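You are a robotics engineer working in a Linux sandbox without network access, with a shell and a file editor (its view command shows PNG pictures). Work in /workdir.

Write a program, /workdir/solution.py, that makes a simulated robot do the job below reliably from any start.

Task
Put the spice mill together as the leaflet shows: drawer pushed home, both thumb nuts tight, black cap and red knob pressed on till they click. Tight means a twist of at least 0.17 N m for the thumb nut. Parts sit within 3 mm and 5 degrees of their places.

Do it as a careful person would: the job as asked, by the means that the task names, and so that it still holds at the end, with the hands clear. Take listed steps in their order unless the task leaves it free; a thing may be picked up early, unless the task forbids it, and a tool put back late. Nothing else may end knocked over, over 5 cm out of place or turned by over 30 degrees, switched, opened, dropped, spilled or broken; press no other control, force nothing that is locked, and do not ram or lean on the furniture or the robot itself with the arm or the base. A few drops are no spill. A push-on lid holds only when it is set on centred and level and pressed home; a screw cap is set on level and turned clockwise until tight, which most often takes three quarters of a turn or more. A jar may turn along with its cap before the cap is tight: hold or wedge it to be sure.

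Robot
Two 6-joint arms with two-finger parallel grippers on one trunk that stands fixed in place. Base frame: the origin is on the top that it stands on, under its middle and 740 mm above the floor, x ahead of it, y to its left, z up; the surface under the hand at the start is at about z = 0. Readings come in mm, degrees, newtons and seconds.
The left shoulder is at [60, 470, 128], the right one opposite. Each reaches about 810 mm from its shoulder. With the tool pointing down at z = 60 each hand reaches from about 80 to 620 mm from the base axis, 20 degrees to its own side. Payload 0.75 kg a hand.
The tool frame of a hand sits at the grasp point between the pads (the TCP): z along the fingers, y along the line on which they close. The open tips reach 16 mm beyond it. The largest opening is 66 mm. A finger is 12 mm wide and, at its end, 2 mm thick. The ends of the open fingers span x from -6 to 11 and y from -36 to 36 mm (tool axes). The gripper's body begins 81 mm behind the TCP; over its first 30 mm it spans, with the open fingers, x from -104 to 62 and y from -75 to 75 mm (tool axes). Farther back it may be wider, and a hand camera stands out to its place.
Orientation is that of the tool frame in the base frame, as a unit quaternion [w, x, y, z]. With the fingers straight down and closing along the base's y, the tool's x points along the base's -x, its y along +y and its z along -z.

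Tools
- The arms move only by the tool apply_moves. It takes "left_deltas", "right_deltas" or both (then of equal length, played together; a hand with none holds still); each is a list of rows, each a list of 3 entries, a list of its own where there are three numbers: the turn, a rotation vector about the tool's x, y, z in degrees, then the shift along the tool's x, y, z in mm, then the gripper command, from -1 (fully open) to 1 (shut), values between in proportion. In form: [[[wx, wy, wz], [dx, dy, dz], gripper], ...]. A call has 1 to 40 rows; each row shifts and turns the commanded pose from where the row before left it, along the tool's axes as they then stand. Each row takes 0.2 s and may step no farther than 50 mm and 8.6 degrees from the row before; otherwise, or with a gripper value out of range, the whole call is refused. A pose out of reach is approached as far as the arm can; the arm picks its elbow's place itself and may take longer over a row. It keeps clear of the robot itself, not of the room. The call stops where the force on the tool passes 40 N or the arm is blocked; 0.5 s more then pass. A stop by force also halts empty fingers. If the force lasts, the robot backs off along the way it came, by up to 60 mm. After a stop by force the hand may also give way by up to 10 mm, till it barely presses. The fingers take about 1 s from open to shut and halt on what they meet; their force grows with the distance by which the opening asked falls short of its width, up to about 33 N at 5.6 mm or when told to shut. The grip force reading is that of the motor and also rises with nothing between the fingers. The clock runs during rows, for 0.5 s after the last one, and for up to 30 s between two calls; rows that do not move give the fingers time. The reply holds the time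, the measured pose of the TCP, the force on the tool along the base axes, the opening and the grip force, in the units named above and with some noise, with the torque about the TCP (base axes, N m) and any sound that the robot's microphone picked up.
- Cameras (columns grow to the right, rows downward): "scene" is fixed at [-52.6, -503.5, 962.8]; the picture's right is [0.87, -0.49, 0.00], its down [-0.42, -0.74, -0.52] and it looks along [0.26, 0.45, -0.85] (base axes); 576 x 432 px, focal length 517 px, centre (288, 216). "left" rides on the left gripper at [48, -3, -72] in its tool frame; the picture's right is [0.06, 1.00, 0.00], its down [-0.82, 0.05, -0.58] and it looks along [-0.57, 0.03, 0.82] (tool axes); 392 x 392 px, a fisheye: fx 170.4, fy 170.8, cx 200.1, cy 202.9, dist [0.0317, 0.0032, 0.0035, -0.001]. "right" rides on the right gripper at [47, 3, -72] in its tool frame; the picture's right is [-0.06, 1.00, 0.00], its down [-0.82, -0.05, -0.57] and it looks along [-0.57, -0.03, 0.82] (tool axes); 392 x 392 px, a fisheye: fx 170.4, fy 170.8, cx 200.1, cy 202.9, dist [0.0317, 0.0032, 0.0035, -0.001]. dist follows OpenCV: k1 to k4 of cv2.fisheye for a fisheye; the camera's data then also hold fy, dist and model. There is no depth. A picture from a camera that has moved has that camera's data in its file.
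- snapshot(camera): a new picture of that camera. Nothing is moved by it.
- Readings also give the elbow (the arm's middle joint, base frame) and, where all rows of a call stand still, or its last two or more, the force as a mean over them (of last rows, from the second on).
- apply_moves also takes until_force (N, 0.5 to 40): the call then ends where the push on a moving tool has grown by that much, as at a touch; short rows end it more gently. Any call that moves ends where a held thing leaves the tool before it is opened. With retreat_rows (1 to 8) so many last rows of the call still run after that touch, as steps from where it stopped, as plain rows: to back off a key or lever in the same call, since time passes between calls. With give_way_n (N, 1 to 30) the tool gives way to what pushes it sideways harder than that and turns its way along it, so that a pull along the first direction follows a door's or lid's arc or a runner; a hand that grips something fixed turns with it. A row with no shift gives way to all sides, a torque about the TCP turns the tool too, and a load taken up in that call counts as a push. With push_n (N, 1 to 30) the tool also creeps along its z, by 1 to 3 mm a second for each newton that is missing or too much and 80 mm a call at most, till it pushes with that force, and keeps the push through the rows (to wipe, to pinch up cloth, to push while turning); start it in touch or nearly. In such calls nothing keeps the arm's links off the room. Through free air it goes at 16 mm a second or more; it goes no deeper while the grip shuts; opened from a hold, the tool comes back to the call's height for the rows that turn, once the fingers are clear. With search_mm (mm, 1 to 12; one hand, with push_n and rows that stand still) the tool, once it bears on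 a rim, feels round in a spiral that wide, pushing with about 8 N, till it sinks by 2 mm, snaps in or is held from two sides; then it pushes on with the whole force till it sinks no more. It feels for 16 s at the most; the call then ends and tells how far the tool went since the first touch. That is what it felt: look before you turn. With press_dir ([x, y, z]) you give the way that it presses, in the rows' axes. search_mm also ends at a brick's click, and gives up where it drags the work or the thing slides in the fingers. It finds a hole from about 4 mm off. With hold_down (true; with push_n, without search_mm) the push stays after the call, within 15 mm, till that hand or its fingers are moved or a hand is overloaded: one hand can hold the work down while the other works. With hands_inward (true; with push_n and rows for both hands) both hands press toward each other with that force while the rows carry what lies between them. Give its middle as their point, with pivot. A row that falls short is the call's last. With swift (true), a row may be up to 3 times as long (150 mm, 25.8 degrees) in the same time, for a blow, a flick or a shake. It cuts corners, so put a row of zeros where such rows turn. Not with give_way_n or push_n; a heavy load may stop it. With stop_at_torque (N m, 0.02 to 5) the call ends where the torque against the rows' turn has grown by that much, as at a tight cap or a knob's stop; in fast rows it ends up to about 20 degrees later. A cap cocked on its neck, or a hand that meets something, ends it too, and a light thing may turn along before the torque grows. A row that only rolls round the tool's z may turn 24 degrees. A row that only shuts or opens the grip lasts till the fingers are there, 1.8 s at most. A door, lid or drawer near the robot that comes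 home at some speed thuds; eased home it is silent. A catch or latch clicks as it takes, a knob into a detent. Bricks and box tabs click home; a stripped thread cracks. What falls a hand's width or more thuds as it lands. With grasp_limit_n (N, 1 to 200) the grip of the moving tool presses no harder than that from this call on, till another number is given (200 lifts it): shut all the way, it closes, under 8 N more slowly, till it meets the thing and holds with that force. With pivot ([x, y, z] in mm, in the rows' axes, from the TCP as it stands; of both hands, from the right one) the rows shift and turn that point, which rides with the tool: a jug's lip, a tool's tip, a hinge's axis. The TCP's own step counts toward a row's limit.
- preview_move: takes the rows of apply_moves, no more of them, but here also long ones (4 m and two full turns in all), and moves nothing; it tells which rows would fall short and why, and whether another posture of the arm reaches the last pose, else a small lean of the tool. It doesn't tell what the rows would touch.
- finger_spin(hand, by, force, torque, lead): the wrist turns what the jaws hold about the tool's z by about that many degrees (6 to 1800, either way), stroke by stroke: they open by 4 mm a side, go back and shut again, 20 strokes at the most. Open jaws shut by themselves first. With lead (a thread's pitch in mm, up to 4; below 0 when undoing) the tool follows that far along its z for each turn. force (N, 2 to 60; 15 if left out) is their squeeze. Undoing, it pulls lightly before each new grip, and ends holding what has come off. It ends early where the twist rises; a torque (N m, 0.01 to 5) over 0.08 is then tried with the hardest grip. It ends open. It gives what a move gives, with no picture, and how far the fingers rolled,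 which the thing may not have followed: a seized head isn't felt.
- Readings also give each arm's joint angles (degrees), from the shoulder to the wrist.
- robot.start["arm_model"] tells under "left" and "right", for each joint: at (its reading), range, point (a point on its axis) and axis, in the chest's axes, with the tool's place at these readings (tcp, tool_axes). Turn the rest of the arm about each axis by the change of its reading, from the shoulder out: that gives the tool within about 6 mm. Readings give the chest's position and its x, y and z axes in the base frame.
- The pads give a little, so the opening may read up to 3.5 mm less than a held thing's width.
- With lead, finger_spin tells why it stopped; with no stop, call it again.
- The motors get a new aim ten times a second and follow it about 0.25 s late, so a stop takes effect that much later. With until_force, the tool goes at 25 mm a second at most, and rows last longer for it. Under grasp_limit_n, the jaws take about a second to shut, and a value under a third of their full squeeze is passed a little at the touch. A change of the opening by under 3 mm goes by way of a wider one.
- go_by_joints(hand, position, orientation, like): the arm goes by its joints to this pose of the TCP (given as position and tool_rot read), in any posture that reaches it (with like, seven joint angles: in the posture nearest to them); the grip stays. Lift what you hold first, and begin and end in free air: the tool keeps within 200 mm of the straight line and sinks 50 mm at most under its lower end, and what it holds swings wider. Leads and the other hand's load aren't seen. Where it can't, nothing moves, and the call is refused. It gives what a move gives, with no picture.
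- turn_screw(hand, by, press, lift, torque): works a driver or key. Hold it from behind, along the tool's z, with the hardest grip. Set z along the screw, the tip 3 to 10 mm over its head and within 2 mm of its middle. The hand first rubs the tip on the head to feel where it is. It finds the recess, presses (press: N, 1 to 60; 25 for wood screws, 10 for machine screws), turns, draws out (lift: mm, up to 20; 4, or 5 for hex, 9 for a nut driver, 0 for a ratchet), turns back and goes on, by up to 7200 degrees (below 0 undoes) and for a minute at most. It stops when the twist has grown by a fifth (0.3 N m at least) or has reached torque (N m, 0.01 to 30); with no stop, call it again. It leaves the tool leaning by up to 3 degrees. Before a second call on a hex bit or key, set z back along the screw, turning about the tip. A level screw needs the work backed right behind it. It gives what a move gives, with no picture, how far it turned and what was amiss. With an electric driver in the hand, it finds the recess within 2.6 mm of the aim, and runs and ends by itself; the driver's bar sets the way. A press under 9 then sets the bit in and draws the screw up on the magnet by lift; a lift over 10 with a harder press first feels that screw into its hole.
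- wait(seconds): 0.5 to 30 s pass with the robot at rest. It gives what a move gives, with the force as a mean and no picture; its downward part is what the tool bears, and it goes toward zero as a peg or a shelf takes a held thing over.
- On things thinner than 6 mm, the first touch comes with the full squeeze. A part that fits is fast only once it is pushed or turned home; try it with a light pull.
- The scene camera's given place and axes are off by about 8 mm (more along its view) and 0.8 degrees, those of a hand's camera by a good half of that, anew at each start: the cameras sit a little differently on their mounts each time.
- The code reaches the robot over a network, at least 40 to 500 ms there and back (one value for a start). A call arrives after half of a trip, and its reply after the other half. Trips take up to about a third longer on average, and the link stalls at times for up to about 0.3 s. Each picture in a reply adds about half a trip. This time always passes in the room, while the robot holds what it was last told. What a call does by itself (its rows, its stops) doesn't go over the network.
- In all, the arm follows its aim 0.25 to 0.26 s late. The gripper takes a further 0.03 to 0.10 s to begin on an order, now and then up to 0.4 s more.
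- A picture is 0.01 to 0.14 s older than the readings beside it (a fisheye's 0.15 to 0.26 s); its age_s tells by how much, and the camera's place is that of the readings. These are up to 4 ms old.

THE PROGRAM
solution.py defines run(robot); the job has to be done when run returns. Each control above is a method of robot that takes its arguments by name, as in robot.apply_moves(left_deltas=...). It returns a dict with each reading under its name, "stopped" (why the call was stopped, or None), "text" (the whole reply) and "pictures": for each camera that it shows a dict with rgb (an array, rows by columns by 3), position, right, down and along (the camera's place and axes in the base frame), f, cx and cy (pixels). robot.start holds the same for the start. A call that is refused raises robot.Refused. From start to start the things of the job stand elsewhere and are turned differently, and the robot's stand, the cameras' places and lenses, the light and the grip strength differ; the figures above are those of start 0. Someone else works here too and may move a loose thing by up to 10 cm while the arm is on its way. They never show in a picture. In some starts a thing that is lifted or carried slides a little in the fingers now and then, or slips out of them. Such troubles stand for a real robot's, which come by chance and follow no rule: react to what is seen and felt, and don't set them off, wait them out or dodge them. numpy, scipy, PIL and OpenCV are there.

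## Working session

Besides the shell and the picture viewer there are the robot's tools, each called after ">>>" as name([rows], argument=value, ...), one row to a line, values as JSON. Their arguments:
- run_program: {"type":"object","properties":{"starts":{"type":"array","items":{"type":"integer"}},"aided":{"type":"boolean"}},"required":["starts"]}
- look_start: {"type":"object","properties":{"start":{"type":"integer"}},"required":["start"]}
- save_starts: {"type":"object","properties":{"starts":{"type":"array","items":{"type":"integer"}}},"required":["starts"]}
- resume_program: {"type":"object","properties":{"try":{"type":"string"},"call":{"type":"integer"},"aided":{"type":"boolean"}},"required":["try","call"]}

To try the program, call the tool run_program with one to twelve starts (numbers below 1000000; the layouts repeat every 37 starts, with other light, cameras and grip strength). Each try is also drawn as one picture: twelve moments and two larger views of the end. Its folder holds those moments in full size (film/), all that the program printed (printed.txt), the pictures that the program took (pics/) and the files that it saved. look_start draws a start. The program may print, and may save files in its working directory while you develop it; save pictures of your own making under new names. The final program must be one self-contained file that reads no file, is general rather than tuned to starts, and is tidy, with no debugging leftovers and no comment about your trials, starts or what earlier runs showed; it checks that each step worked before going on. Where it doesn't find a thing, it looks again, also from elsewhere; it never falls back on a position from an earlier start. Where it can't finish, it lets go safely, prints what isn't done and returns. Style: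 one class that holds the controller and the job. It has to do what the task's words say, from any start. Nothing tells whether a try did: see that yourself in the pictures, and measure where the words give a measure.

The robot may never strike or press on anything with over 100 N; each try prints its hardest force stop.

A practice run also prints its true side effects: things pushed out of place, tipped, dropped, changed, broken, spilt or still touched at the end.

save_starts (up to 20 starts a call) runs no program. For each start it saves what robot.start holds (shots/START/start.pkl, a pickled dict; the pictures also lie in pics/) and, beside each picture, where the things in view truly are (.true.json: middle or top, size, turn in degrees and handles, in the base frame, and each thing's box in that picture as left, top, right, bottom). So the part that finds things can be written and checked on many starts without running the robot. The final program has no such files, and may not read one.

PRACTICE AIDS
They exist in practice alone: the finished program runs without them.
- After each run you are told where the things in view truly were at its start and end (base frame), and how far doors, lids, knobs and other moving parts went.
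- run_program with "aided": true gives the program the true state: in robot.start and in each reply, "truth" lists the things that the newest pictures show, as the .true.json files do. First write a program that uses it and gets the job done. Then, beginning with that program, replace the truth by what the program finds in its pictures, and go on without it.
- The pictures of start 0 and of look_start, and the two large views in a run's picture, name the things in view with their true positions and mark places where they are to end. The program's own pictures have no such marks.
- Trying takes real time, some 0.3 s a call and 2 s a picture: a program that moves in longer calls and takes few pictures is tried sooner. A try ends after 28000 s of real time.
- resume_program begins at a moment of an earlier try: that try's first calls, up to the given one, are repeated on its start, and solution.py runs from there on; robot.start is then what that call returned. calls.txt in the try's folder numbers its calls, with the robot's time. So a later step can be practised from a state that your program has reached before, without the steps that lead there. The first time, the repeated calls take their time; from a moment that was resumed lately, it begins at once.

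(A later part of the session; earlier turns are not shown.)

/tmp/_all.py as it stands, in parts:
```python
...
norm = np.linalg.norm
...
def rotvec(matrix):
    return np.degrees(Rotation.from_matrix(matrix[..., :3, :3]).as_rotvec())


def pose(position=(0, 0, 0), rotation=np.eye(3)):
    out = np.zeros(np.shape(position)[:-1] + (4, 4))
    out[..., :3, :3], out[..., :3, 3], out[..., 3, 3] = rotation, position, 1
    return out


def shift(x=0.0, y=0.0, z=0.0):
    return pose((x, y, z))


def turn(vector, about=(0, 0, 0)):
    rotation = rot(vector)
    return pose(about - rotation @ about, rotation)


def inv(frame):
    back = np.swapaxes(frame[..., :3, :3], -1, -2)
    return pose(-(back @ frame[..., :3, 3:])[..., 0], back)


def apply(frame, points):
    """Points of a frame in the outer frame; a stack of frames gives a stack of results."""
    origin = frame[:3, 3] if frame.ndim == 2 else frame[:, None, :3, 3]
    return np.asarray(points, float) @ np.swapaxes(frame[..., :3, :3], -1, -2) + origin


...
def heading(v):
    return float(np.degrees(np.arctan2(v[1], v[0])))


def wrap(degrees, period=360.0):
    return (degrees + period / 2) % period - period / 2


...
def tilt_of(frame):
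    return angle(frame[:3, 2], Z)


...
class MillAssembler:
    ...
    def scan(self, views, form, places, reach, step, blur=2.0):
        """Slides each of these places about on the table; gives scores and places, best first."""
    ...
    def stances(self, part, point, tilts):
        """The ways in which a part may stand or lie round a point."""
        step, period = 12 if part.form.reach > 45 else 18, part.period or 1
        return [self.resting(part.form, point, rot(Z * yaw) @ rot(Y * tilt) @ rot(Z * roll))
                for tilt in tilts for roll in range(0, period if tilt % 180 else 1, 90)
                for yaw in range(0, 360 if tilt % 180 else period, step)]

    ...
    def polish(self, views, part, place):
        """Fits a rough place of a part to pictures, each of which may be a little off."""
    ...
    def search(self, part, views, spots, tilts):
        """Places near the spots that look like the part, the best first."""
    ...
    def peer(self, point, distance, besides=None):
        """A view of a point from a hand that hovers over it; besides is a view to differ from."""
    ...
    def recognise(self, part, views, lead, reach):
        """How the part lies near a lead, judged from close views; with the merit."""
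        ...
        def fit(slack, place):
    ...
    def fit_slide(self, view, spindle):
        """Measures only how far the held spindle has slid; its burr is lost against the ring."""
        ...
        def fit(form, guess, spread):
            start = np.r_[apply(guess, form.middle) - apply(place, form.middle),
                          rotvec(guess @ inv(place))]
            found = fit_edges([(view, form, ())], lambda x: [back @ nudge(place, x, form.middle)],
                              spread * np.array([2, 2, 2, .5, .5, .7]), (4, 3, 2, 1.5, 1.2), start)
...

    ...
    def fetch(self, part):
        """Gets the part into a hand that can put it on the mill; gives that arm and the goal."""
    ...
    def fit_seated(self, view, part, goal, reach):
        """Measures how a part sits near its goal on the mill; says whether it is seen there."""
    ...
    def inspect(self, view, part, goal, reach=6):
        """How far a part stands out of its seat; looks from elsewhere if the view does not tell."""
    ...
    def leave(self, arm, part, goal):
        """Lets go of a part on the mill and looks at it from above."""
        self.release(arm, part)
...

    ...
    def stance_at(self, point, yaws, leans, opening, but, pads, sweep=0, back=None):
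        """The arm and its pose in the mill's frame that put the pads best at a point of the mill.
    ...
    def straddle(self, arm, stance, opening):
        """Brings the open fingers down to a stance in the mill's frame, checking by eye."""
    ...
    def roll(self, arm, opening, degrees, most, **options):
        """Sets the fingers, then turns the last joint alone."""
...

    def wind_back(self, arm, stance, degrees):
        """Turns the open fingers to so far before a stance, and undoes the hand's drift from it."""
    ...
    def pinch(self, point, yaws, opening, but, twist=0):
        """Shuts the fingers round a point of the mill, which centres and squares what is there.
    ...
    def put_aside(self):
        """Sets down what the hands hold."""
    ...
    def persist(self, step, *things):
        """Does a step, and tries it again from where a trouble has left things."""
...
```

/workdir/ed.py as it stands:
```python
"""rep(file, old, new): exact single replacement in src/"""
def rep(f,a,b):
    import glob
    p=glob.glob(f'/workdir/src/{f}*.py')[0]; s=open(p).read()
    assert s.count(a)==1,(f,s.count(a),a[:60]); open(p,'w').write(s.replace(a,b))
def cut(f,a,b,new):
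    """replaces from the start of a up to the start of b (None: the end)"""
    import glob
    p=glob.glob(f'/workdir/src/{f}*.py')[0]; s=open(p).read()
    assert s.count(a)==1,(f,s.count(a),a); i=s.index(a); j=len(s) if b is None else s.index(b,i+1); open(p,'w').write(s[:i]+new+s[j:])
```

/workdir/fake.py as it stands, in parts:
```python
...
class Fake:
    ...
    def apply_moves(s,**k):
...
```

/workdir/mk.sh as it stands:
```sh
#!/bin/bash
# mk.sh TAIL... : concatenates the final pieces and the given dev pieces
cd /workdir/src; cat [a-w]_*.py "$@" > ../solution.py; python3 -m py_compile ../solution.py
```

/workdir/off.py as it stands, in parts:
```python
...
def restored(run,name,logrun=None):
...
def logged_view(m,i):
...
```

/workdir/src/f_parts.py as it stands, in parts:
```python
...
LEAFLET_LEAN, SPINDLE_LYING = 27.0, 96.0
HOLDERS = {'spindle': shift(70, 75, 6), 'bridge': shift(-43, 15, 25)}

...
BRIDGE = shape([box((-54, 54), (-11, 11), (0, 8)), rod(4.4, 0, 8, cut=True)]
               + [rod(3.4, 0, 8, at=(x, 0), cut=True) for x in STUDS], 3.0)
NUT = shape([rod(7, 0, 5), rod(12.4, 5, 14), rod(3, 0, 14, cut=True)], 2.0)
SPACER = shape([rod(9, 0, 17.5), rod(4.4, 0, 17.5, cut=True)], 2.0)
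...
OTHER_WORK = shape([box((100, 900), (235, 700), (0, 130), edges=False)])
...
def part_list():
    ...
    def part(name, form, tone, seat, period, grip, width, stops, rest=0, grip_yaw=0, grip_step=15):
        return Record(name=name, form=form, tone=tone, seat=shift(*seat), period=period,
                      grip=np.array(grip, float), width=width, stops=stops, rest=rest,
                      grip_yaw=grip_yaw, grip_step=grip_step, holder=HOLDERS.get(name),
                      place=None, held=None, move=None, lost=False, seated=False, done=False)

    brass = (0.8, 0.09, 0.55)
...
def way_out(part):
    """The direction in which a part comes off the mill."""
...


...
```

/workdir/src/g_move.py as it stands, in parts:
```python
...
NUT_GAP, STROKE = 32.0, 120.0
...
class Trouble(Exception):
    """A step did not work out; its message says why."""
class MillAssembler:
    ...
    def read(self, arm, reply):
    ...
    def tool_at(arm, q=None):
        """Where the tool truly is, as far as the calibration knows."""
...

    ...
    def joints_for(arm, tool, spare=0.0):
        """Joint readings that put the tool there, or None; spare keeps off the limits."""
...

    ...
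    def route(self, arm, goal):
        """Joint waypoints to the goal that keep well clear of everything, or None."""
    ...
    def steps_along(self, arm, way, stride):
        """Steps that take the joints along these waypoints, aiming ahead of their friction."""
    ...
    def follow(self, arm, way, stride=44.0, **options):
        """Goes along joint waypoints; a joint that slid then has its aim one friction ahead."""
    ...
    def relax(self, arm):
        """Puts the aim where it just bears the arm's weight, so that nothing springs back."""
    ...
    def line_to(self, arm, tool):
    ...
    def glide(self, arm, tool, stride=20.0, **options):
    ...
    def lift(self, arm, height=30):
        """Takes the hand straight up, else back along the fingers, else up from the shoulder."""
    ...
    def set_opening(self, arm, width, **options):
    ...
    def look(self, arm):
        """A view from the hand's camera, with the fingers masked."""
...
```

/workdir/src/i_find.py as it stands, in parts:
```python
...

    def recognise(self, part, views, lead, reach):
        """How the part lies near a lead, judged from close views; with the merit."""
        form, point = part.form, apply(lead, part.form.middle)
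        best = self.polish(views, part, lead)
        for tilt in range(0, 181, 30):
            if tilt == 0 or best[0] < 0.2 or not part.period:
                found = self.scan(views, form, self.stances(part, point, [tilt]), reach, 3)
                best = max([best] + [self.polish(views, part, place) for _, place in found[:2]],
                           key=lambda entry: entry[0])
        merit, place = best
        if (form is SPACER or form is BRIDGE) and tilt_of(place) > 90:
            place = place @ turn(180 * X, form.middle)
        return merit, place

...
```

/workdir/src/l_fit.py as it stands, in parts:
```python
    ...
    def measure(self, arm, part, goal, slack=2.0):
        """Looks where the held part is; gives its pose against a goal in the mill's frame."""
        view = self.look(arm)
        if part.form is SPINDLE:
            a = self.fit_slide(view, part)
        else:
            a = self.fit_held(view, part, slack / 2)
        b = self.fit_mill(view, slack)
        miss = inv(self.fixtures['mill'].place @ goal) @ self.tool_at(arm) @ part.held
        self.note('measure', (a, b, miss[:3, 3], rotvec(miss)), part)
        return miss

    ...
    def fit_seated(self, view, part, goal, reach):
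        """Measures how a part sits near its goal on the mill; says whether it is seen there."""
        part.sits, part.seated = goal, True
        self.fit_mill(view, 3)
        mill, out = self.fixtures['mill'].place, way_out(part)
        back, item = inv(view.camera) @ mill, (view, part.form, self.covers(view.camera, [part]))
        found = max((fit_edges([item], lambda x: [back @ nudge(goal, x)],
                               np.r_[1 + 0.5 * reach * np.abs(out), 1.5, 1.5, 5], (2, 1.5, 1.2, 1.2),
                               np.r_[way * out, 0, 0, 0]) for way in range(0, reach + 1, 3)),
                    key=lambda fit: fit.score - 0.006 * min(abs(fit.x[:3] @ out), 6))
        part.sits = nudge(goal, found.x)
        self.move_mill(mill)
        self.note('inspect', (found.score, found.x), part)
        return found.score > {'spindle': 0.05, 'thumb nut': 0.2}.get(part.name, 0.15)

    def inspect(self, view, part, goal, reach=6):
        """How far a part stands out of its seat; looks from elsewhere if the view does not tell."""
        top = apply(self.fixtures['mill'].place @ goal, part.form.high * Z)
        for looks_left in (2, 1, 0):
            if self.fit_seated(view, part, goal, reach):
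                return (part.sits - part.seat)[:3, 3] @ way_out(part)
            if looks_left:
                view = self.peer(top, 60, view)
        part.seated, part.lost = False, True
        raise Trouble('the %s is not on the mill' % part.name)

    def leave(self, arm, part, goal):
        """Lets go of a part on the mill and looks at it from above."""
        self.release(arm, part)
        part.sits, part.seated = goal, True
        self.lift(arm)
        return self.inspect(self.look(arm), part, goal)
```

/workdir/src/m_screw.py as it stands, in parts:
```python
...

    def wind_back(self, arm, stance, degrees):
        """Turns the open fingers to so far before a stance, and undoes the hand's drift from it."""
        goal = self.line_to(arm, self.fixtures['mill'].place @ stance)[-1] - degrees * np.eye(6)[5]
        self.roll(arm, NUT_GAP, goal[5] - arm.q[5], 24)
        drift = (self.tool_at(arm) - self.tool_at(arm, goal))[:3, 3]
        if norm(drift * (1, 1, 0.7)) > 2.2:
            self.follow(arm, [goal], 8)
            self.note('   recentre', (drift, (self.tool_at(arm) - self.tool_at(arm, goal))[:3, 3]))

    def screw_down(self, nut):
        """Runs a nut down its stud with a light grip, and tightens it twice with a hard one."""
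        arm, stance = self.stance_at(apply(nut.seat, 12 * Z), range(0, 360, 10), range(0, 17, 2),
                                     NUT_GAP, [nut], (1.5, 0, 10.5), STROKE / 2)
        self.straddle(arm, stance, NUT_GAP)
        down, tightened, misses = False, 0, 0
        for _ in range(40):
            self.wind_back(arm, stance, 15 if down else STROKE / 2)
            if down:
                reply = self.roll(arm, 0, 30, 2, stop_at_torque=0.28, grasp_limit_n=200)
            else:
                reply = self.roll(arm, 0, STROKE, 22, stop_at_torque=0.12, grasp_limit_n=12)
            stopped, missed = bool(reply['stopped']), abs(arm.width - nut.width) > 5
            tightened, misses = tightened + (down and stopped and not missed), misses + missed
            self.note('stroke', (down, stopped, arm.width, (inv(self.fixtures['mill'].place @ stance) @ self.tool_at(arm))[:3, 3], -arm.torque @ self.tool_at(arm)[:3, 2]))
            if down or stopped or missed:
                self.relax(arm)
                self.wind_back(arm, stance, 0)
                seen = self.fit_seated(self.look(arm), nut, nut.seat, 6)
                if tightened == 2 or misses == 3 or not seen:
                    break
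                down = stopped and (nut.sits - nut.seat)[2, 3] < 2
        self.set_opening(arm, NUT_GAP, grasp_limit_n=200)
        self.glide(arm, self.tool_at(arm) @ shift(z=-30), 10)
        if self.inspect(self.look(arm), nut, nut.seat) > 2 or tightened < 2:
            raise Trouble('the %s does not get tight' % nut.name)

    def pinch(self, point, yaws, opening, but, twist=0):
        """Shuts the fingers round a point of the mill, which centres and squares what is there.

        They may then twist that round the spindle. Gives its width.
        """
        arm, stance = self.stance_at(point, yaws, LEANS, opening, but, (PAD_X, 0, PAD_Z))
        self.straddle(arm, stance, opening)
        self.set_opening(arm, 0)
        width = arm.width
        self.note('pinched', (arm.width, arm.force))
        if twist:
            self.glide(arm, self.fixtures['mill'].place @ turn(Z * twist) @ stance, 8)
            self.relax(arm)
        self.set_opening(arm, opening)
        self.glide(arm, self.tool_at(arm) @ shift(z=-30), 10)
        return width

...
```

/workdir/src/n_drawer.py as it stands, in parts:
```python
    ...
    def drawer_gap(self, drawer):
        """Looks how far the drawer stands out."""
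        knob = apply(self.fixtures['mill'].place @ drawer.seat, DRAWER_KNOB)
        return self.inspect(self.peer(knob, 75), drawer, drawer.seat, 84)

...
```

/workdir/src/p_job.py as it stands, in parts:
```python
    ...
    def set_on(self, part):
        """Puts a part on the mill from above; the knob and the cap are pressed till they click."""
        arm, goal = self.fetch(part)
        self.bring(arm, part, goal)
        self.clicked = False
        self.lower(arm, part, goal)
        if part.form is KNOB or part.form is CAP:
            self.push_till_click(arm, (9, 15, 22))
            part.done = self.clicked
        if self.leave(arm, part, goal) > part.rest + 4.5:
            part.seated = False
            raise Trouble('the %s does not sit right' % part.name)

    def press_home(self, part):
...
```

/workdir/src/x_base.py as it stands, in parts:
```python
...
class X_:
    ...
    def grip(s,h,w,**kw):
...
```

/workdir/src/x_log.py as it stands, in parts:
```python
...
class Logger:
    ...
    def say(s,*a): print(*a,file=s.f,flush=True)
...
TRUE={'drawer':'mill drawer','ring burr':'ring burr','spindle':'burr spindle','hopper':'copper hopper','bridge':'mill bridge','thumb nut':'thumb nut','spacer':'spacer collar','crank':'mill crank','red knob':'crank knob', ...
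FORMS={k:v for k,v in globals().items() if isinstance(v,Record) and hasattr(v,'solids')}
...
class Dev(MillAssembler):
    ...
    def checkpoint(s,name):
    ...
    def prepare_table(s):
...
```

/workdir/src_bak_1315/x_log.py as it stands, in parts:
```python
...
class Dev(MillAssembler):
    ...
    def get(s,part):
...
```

```bash
cd /workdir && cat > /tmp/fix3.py <<'EOF'
from ed import *
rep('l_', "{'spindle': 0.05, 'thumb nut': 0.2}", "{'spindle': 0.125, 'thumb nut': 0.2}")
cut('l_', "    def inspect(", "    def leave(", '''    def inspect(self, view, part, goal, most=np.inf, reach=6):
        """How far a part stands out of its seat; if it is not seen, or seems to stand out by
        more than most, it is also looked at from elsewhere."""
        top, seen = apply(self.fixtures['mill'].place @ goal, part.form.high * Z), []
        for looks_left in (2, 1, 0):
            if self.fit_seated(view, part, goal, reach):
                seen.append((part.sits - part.seat)[:3, 3] @ way_out(part))
            if seen and (seen[-1] < most or len(seen) == 2 or not looks_left):
                return min(seen)
            if looks_left:
                view = self.peer(top, 60, view)
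        part.seated, part.lost = False, True
        raise Trouble('the %s is not on the mill' % part.name)

''')
rep('l_', "    def leave(self, arm, part, goal):", "    def leave(self, arm, part, goal, most=np.inf):")
rep('l_', "return self.inspect(self.look(arm), part, goal)", "return self.inspect(self.look(arm), part, goal, most)")
rep('n_', "drawer, drawer.seat, 84)", "drawer, drawer.seat, reach=84)")
rep('p_', """        if self.leave(arm, part, goal) > part.rest + 4.5:
            part.seated = False
            raise Trouble('the %s does not sit right' % part.name)
""", """        proud = self.leave(arm, part, goal, part.rest + 4.5)
        if part.form is NUT and proud < -0.5:
            part.seated, part.place = False, part.place @ part.flips[0]
            raise Trouble('the %s is upside down and slides down its stud' % part.name)
        if proud > part.rest + 4.5:
            part.seated = False
            raise Trouble('the %s does not sit right' % part.name)
""")
rep('l_', """            a = self.fit_slide(view, part)
""", """            a = self.fit_slide(view, part)
            if a < 0.045 and part.holder is not None:
                raise Trouble('the spindle has shifted in the fingers')
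""")
cut('m_', "    def wind_back(", "    def pinch(", '''    def wind_back(self, arm, stance, degrees):
        """Turns the open fingers to so far before a stance, and undoes the hand's drift from it."""
        goal = self.line_to(arm, self.fixtures['mill'].place @ stance)[-1] - degrees * np.eye(6)[5]
        self.roll(arm, NUT_GAP, goal[5] - arm.q[5], 24)
        for share in (0.6, 0.8, 0.8):
            drift = (self.tool_at(arm) - self.tool_at(arm, goal))[:3, 3]
            if norm(drift) > 2.7:
                self.follow(arm, [arm.q + share * (goal - arm.q)], 8)
                self.note('   recentre', (drift, (self.tool_at(arm) - self.tool_at(arm, goal))[:3, 3]))

    def stroke(self, arm, stance, degrees, most, **options):
        """Turns a nut by one stroke; says whether it was in the fingers, and whether it resisted."""
        self.wind_back(arm, stance, degrees / 2)
        reply = self.roll(arm, 0, degrees, most, **options)
        self.note('stroke', (degrees, bool(reply['stopped']), arm.width, (inv(self.fixtures['mill'].place @ stance) @ self.tool_at(arm))[:3, 3]))
        return abs(arm.width - self.part(NUT).width) < 3, bool(reply['stopped'])

    def nut_height(self, arm, stance, nut):
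        """Opens the fingers round a nut, and looks how high it stands over its seat."""
        self.relax(arm)
        self.wind_back(arm, stance, 0)
        if not self.fit_seated(self.look(arm), nut, nut.seat, 6):
            self.lift(arm)
            self.inspect(self.look(arm), nut, nut.seat)
            raise Trouble('the fingers came off the %s' % nut.name)
        return (nut.sits - nut.seat)[2, 3]

    def run_down(self, arm, stance, nut):
        """Spins a nut down its stud with long strokes and a light grip."""
        for count in range(32):
            held, stopped = self.stroke(arm, stance, STROKE, 22, stop_at_torque=0.12, grasp_limit_n=12)
            if stopped or not held or count > 17 or count % 8 == 0:
                if self.nut_height(arm, stance, nut) < (1.8 if stopped or not held else 0.6):
                    return
        raise Trouble('the %s does not run down' % nut.name)

    def tighten(self, arm, stance, nut):
        """Turns a nut with short strokes and the hardest grip, till it has resisted three times
        or has had more turns than its thread has left."""
        stops = strokes = 0
        for _ in range(24):
            held, stopped = self.stroke(arm, stance, 48, 3, stop_at_torque=0.25, grasp_limit_n=200)
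            stops, strokes = stops + (held and stopped), strokes + held
            if stopped or not held:
                self.nut_height(arm, stance, nut)
            if stops == 3 or strokes == 18:
                return
        raise Trouble('the fingers do not stay on the %s' % nut.name)

    def screw_down(self, nut):
        arm, stance = self.stance_at(apply(nut.seat, 12 * Z), range(0, 360, 10), range(0, 17, 2),
                                     NUT_GAP, [nut], (1.5, 0, 10.5), STROKE / 2)
        self.straddle(arm, stance, NUT_GAP)
        self.run_down(arm, stance, nut)
        self.tighten(arm, stance, nut)
        self.relax(arm)
        self.set_opening(arm, NUT_GAP)
        self.glide(arm, self.tool_at(arm) @ shift(z=-30), 10)
        if self.inspect(self.look(arm), nut, nut.seat, 1.8) > 1.8:
            raise Trouble('the %s does not get tight' % nut.name)

''')
rep('f_', """                      grip_yaw=grip_yaw, grip_step=grip_step, holder=HOLDERS.get(name),
""", """                      grip_yaw=grip_yaw, grip_step=grip_step, holder=HOLDERS.get(name),
                      flips=[turn(180 * axis, about) for axis, about in LOOK_ALIKES.get(name, ())],
""")
rep('f_', "HOLDERS = {", """LOOK_ALIKES = {'drawer': ((Z, 9 * Y), (Y, 17.7 * Z)), 'ring burr': ((X, 11.4 * Z),),
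               'hopper': ((X, 23 * Z),), 'thumb nut': ((X, 9.5 * Z),), 'black cap': ((X, 7 * Z),),
               'crank': ((X, 2 * Z), (Z, 35 * X)), 'red knob': ((X, 18 * Z),)}
HOLDERS = {""")
cut('i_', "    def recognise(", "        if (form is SPACER or form is BRIDGE)", '''    def recognise(self, part, views, lead, reach):
        """How the part lies near a lead, judged from close views; with the merit."""
        form, point = part.form, apply(lead, part.form.middle)
        fits = [self.polish(views, part, lead)]
        for tilt in range(0, 181, 30):
            if tilt == 0 or part.lost or not part.period or max(fit[0] for fit in fits) < 0.2:
                found = self.scan(views, form, self.stances(part, point, [tilt]), reach, 3)
                fits += [self.polish(views, part, place) for _, place in found[:2]]
        best = max(fits, key=lambda fit: fit[0])
        merit, place = max([best] + [self.polish(views, part, best[1] @ flip) for flip in part.flips],
                           key=lambda fit: fit[0])
''')
EOF
python3 /tmp/fix3.py; cat > src/x10.py <<'EOF'


class Drop(Dev):
    """lets parts fall on purpose, to practise what follows"""
    wanted=None
    def travel(s,arm,tool):
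        part=arm.holding
        if part is None or not s.wanted or not s.wanted(part,tool): return super().travel(arm,tool)
        goal=s.joints_for(arm,tool); way=None if goal is None else s.route(arm,goal)
        if way is None: return super().travel(arm,tool)
        steps=s.steps_along(arm,[arm.q]+list(way),44.0); k=int(s.dice.integers(1,max(2,len(steps)+1-s.spare)))
        s.note('DROP',(k,len(steps)),part); arm.holding=None
        rows=[[rotvec(st).tolist(),st[:3,3].tolist(),1.0 if i<k else max(-1,1-(part.width+14)/33)] for i,st in enumerate((steps+[pose()]*3)[:k+3])]
        s.read(arm,s.robot.apply_moves(**{arm.name+'_deltas':rows})); arm.grip=rows[-1][2]; arm.aim=arm.q; s.relax(arm)
        part.place,part.lost,part.holder=s.tool_at(arm)@part.held,True,None; part.drops=getattr(part,'drops',0)+1
        raise Trouble('the %s slipped out of the fingers'%part.name)
    def note(s,what,value,part=None,place=None):
        s.troubles=0; super().note(what,value,part,place)
    def cycle(s,part):
        arm,goal=s.fetch(part)
        s.travel(arm,s.fixtures['mill'].place@goal@shift(z=(part.stops or [70])[0]+14)@inv(part.held))
        s.look(arm); t=[t for t in s.robot.truth if t['name']==TRUE[part.name]]
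        s.note('RESULT',(part.drops,[x['tilt'] for x in t if x['centre'][2]>70]),part)
        s.put_aside()
    def exercise(s,order,n):
        for k in order:
            part=s.parts[k]; part.drops=0; s.robot.say('=====',part.name); s.wanted=lambda p,tool: p.drops<n and p.move.final
            try: s.persist(s.cycle,part)
            except Trouble as t:
                s.robot.say('GAVE UP',part.name,t); s.wanted=None; s.persist(s.withdraw)
            s.wanted=None; s.checkpoint('d%d'%k)
@guarded
def run(lg):
    m=Drop(lg); m.dice=np.random.default_rng(int(abs(lg.start['left_wrist_force'][0])*1000+abs(lg.start['left_position'][0])*10)); m.spare=1
    m.prepare_table(); m.exercise(range(11),2)
EOF
./mk.sh x_log.py x10.py; cat > t_rec.py <<'EOF'
"""t_rec.py RUN.START... : replays recognise on the logged confirm pairs"""
from off import *
import re
def pairs(run):
    r,s=run.split('.'); name=f'{int(r):03d}_start{s}'; m=restored(name,'0',run)
    m.fixtures.setdefault('other work',Record(form=OTHER_WORK,place=shift(y=m.fixtures['works board'].place[1,3])))
    for line in open(f'runs/{name}/notes.txt'):
        g=re.match(r'\d+ p(\d+) \d+s (.*) second ([-0-9.]+) @\[([^]]*)\]',line)
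        if not g: continue
        i=int(g[1]); part=[p for p in m.parts if p.name==g[2]][0]; vs=[logged_view(m,k) for k in(i-1,i)]; c=np.array(g[4].split(),float)
        l=vs[1].l; key=[k for k,v in FORMS.items() if v is part.form][0]
        cands=[l['camera']@p for k,p in l.get('shapes',[]) if k==key]
        ts=[t for t in l['truth'] if t['name']==TRUE[part.name] and norm(c-t['centre'])<35]
        if not cands or not ts: continue
        place=min(cands,key=lambda p:norm(apply(p,part.form.middle)-c))
        mills=[l['camera']@p for k,p in l['shapes'] if k=='MILL']
        if mills: m.fixtures['mill'].place=mills[0]
        yield m,i,part,vs,place,ts[0]
if __name__=='__main__':
  for run in sys.argv[2:]:
    for m,i,part,vs,place,t in pairs(run):
        if not re.search(sys.argv[1],part.name): continue
        fits=[m.polish(vs,part,p) for p in [place]+[place@f for f in part.flips]]
        print(run,i,part.name,'T',t['tilt'],' '.join('| %.2f t%.0f y%.0f dz%.0f'%(a,tilt_of(p),wrap(heading(p[:3,0])-t['yaw'],part.period or 1),apply(p,part.form.middle)[2]-t['centre'][2]) for a,p in fits))
EOF
python3 t_rec.py 'drawer|ring|cap|nut' 35.14 35.23 35.19 35.9
```

```text
35.14 21 ring burr T 0 | 0.52 t0 y-0 dz1 | 0.38 t178 y-0 dz-3
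35.14 23 drawer T 10 | 0.65 t11 y-180 dz-0 | 0.73 t11 y-0 dz3 | 0.45 t168 y-2 dz-5
35.14 33 black cap T 0 | 0.39 t3 y0 dz-2 | 0.34 t177 y-0 dz-3
35.14 35 thumb nut T 64 | 0.34 t63 y0 dz0 | 0.20 t104 y-0 dz1
35.14 37 thumb nut T 0 | 0.56 t0 y-0 dz1 | 0.37 t177 y0 dz6
35.14 62 drawer T 0 | 0.81 t0 y1 dz3 | 0.60 t1 y-179 dz2 | 0.58 t179 y-179 dz4
35.23 23 drawer T 12 | 0.63 t12 y0 dz5 | 0.57 t13 y-180 dz0 | 0.49 t167 y-180 dz5
35.23 25 ring burr T 0 | 0.55 t0 y1 dz-1 | 0.38 t177 y0 dz-5
35.23 31 thumb nut T 0 | 0.54 t1 y-0 dz-0 | 0.34 t178 y-0 dz4
35.23 33 thumb nut T 0 | 0.52 t2 y-0 dz-1 | 0.32 t173 y0 dz3
35.23 39 black cap T 0 | 0.45 t0 y-0 dz-5 | 0.38 t179 y0 dz-7
35.23 60 ring burr T 0 | 0.35 t1 y1 dz-1 | 0.28 t180 y0 dz-4
35.23 70 ring burr T 180 | 0.36 t5 y-1 dz4 | 0.59 t178 y-1 dz2
35.23 77 ring burr T 180 | 0.36 t9 y0 dz-1 | 0.56 t179 y0 dz1
35.23 82 ring burr T 180 | 0.33 t8 y-1 dz5 | 0.46 t179 y-0 dz3
35.23 88 ring burr T 180 | 0.21 t5 y-1 dz1 | 0.37 t178 y0 dz0
35.19 25 ring burr T 0 | 0.51 t0 y0 dz2 | 0.33 t179 y0 dz-1
35.19 27 drawer T 12 | 0.62 t13 y-0 dz2 | 0.55 t12 y180 dz-2 | 0.44 t168 y180 dz2
35.19 29 thumb nut T 0 | 0.52 t2 y0 dz-4 | 0.36 t174 y0 dz1
35.19 33 black cap T 0 | 0.29 t5 y0 dz-1 | 0.22 t179 y-0 dz-5
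35.19 39 thumb nut T 180 | 0.42 t6 y0 dz-7 | 0.36 t178 y0 dz-1
35.9 19 ring burr T 0 | 0.44 t1 y-0 dz1 | 0.28 t175 y2 dz-1
35.9 27 drawer T 0 | 0.70 t1 y-0 dz1 | 0.37 t5 y180 dz1 | 0.42 t179 y180 dz2
35.9 31 black cap T 0 | 0.42 t5 y0 dz-0 | 0.38 t175 y0 dz-2
35.9 33 thumb nut T 0 | 0.54 t1 y0 dz-0 | 0.35 t178 y0 dz4
35.9 39 thumb nut T 0 | 0.48 t1 y-0 dz1 | 0.29 t179 y-0 dz6
35.9 106 thumb nut T 0 | 0.58 t2 y0 dz-2 | 0.34 t179 y-0 dz2
```

```bash
cd /workdir && ls && wc -l src/*.py && cat mk.sh && cat src/x10.py && cat src/x_log.py
```

```text
__pycache__
c1.py
c2.py
cl.py
cov.py
d1.py
d2.py
d3.py
d4.py
d5.py
d6.py
d7.py
d8.py
d9.py
dev.py
e1.pkl
e1.py
e2.py
ed.py
f1.py
f2.py
fake.py
fm.py
fr.py
fr2.py
fr3.py
h1.py
h2.py
h3.py
lay.py
m1.pkl
m1.py
mk.sh
mm.py
mont.py
mv.py
n.sh
off.py
p1.py
p2.py
p3.py
pics
pl.py
pl2.py
prof.py
q1.py
q2.py
q3.py
q4.py
r1.py
runs
sh.py
sh2.py
shots
slides.py
solution.py
src
src_bak_1315
src_bak_1420
src_bak_1450
start0
t1.py
t_mill.py
t_rec.py
tab.py
tr.py
v
w1.py
w2.py
w3.py
z.py
    95 src/a_geom.py
   132 src/b_shape.py
    39 src/c_arm.py
   192 src/d_vis.py
    76 src/e_hand.py
   101 src/f_parts.py
   331 src/g_move.py
   207 src/h_survey.py
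   223 src/i_find.py
   176 src/j_plan.py
   177 src/k_pick.py
    92 src/l_fit.py
   139 src/m_screw.py
    73 src/n_drawer.py
   162 src/p_job.py
    38 src/x1.py
    35 src/x10.py
    41 src/x2.py
    65 src/x3.py
    33 src/x4.py
    14 src/x5.py
    15 src/x6.py
    16 src/x7.py
     5 src/x8.py
     5 src/x9.py
    57 src/x_base.py
    95 src/x_log.py
  2634 total
#!/bin/bash
# mk.sh TAIL... : concatenates the final pieces and the given dev pieces
cd /workdir/src; cat [a-w]_*.py "$@" > ../solution.py; python3 -m py_compile ../solution.py


class Drop(Dev):
    """lets parts fall on purpose, to practise what follows"""
    wanted=None
    def travel(s,arm,tool):
        part=arm.holding
        if part is None or not s.wanted or not s.wanted(part,tool): return super().travel(arm,tool)
        goal=s.joints_for(arm,tool); way=None if goal is None else s.route(arm,goal)
        if way is None: return super().travel(arm,tool)
        steps=s.steps_along(arm,[arm.q]+list(way),44.0); k=int(s.dice.integers(1,max(2,len(steps)+1-s.spare)))
        s.note('DROP',(k,len(steps)),part); arm.holding=None
        rows=[[rotvec(st).tolist(),st[:3,3].tolist(),1.0 if i<k else max(-1,1-(part.width+14)/33)] for i,st in enumerate((steps+[pose()]*3)[:k+3])]
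        s.read(arm,s.robot.apply_moves(**{arm.name+'_deltas':rows})); arm.grip=rows[-1][2]; arm.aim=arm.q; s.relax(arm)
        part.place,part.lost,part.holder=s.tool_at(arm)@part.held,True,None; part.drops=getattr(part,'drops',0)+1
        raise Trouble('the %s slipped out of the fingers'%part.name)
    def note(s,what,value,part=None,place=None):
        s.troubles=0; super().note(what,value,part,place)
    def cycle(s,part):
        arm,goal=s.fetch(part)
        s.travel(arm,s.fixtures['mill'].place@goal@shift(z=(part.stops or [70])[0]+14)@inv(part.held))
        s.look(arm); t=[t for t in s.robot.truth if t['name']==TRUE[part.name]]
        s.note('RESULT',(part.drops,[x['tilt'] for x in t if x['centre'][2]>70]),part)
        s.put_aside()
    def exercise(s,order,n):
        for k in order:
            part=s.parts[k]; part.drops=0; s.robot.say('=====',part.name); s.wanted=lambda p,tool: p.drops<n and p.move.final
            try: s.persist(s.cycle,part)
            except Trouble as t:
                s.robot.say('GAVE UP',part.name,t); s.wanted=None; s.persist(s.withdraw)
            s.wanted=None; s.checkpoint('d%d'%k)
@guarded
def run(lg):
    m=Drop(lg); m.dice=np.random.default_rng(int(abs(lg.start['left_wrist_force'][0])*1000+abs(lg.start['left_position'][0])*10)); m.spare=1
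    m.prepare_table(); m.exercise(range(11),2)


import time,pickle,os,glob,copy
np.set_printoptions(precision=2,suppress=True,linewidth=200)
class Logger:
    def __init__(s,robot):
        s.r=robot; s.start=robot.start; s.Refused=robot.Refused; s.calls=[]; s.log=[]; s.last=robot.start; s.tag=''; s.notes=[]; s.truth=robot.start.get('truth'); s.base=0; s.f=open('notes.txt','w')
    def __getattr__(s,name):
        def call(**kw):
            t=time.time(); r=getattr(s.r,name)(**kw)
            lean={k:v for k,v in r.items() if k not in('pictures','truth')}
            s.calls.append((name,kw,lean,time.time()-t,s.tag))
            if name=='snapshot':
                s.log.append(dict(cam=kw['camera'],tag=s.tag,pic=r['pictures'][kw['camera']],truth=r.get('truth'),read={k:v for k,v in s.last.items() if k not in('pictures','truth')},call=len(s.calls)))
                s.truth=r.get('truth')
            elif 't' in r:
                s.last=r
                opts={k:v for k,v in kw.items() if 'deltas' not in k and name!='go_by_joints'}
                if r.get('stopped') or set(opts)-{'grasp_limit_n'} or any(w in r['text'].lower() for w in('sound','heard','click','thud')):
                    s.say('   call',s.base+len(s.calls),name,opts,'STOP',r.get('stopped'),'|',' / '.join(l for l in r['text'].split('\n') if not l.startswith(('left_','right_','chest','t:'))))
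            return r
        return call
    def say(s,*a): print(*a,file=s.f,flush=True)
    def save(s): pickle.dump(dict(log=s.log,calls=s.calls,start=dict(s.start),notes=s.notes,base=s.base),open('log.pkl','wb'))
TRUE={'drawer':'mill drawer','ring burr':'ring burr','spindle':'burr spindle','hopper':'copper hopper','bridge':'mill bridge','thumb nut':'thumb nut','spacer':'spacer collar','crank':'mill crank','red knob':'crank knob','black cap':'spindle cap'}
FORMS={k:v for k,v in globals().items() if isinstance(v,Record) and hasattr(v,'solids')}
class P(pickle.Pickler):
    def persistent_id(s,o):
        if isinstance(o,Logger): return 'robot'
        if isinstance(o,Record):
            for k,v in FORMS.items():
                if v is o: return k
class U(pickle.Unpickler):
    def persistent_load(s,k): return s.robot if k=='robot' else FORMS[k]
def rel_truth(truth,name):
    if not truth: return ''
    mill=[t for t in truth if 'body' in t['name']]
    if not mill: return ''
    M=pose([*mill[0]['centre'][:2],0],rot(Z*mill[0]['yaw']))@shift(0,27.5)
    return ' '.join(f"true{apply(inv(M),t['centre']).round(1)} y{wrap(t['yaw']-mill[0]['yaw']):.0f} t{t['tilt']}" for t in truth if t['name']==TRUE[name] and norm(apply(inv(M),t['centre'])[:2])<170)
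def off_truth(truth,part):
    ts=[t for t in truth or [] if t['name']==TRUE[part.name]]
    if not ts: return ''
    c=apply(part.place,part.form.middle); t=min(ts,key=lambda t:norm(c-t['centre']))
    return f" err{(c-t['centre']).round()} T{t['tilt']}"+(f" y{wrap(heading(part.place[:3,0])-t['yaw'],part.period):.0f}" if part.period else '')
class Dev(MillAssembler):
    def note(s,what,value,part=None,place=None):
        if place is not None:
            kept,part.place=part.place,place; s.note(what,value,part); part.place=kept; return
        if what=='TROUBLE':
            s.troubles=getattr(s,'troubles',0)+1
            if s.troubles>16: s.robot.say('TROUBLE',value); raise RuntimeError('too many troubles')
        lg=s.robot; f=lambda v: ' '.join(map(f,v)) if isinstance(v,tuple) else ('%.2f'%v if isinstance(v,float) else str(v))
        o=f'{lg.base+len(lg.calls)} p{len(lg.log)-1} {lg.last["t"]:.0f}s {part.name if part else ""} {what} {f(value)}'
        if part is not None:
            if part.place is not None and not part.seated: o+=f' @{apply(part.place,part.form.middle).round(1)} t{tilt_of(part.place):.1f}'+off_truth(lg.truth,part)
            elif part.held is not None and part.place is None: o+=f' held{apply(part.held,part.grip).round(1)} ax{np.degrees(part.held[:2,2]).round(1)} '+rel_truth(lg.truth,part.name)
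            else: o+=' '+rel_truth(lg.truth,part.name)
        lg.say(o)
        if lg.log:
            arm=s.arms[lg.log[-1]['cam']=='right']
            if lg.log[-1]['call']==len(lg.calls):
                cam=s.tool_at(arm)@arm.mount; key=lambda form:[k for k,v in FORMS.items() if v is form][0]
                lg.log[-1]['shapes']=[(key(t.form),inv(cam)@t.place) for t in s.parts+[s.fixtures['mill']] if t.place is not None]+([(key(arm.holding.form),inv(arm.mount)@arm.holding.held)] if arm.holding else [])
                lg.log[-1].update(mount=arm.mount,camera=cam,tag=what)
    def checkpoint(s,name):
        views,s.views=s.views,[]
        with open(f'ck_{name}.pkl','wb') as f: P(f).dump((vars(s),s.robot.base+len(s.robot.calls)))
        s.views=views; s.robot.say('CHECKPOINT',name,s.robot.base+len(s.robot.calls))
    @classmethod
    def restore(cls,lg,run,name):
        with open(glob.glob(f'/workdir/runs/{run}/ck_{name}.pkl')[0],'rb') as f: u=U(f); u.robot=lg; d,lg.base=u.load()
        m=cls.__new__(cls); vars(m).update(d)
        for p,q in zip(m.parts,part_list()): vars(p).update({k:v for k,v in vars(q).items() if k not in('place','held','seated','move','lost','done','seat','holder')})
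        m.whim=0.0; m.troubles=0
        for a in m.arms: a.reluctance=0.0
        return m
    def true_parts(s,truth):
        for name,tn in TRUE.items():
            ts=[t for t in truth if t['name']==tn]
            for part,t in zip([p for p in s.parts if p.name==name],ts):
                part.place=pose(t['centre'],rot(Z*t['yaw']))@shift(*-part.form.middle)
    def install(s,part):
        s.robot.say('=====',part.name); super().install(part); s.checkpoint(str([p is part for p in s.parts].index(True)+1))
    def prepare_table(s):
        if not s.parts[0].place is None: return
        super().prepare_table(); s.checkpoint('0')
def guarded(f):
    def run(robot):
        import traceback
        lg=Logger(robot); t0=time.time()
        try: f(lg)
        except Exception: lg.say(traceback.format_exc()[-900:]); print('CRASH')
        finally: lg.say('END t',lg.last['t'],'cpu',round(time.process_time()),'real',round(time.time()-t0),'in calls',round(sum(c[3] for c in lg.calls)),'MB',__import__('resource').getrusage(0).ru_maxrss//1024); lg.save()
    return run
```

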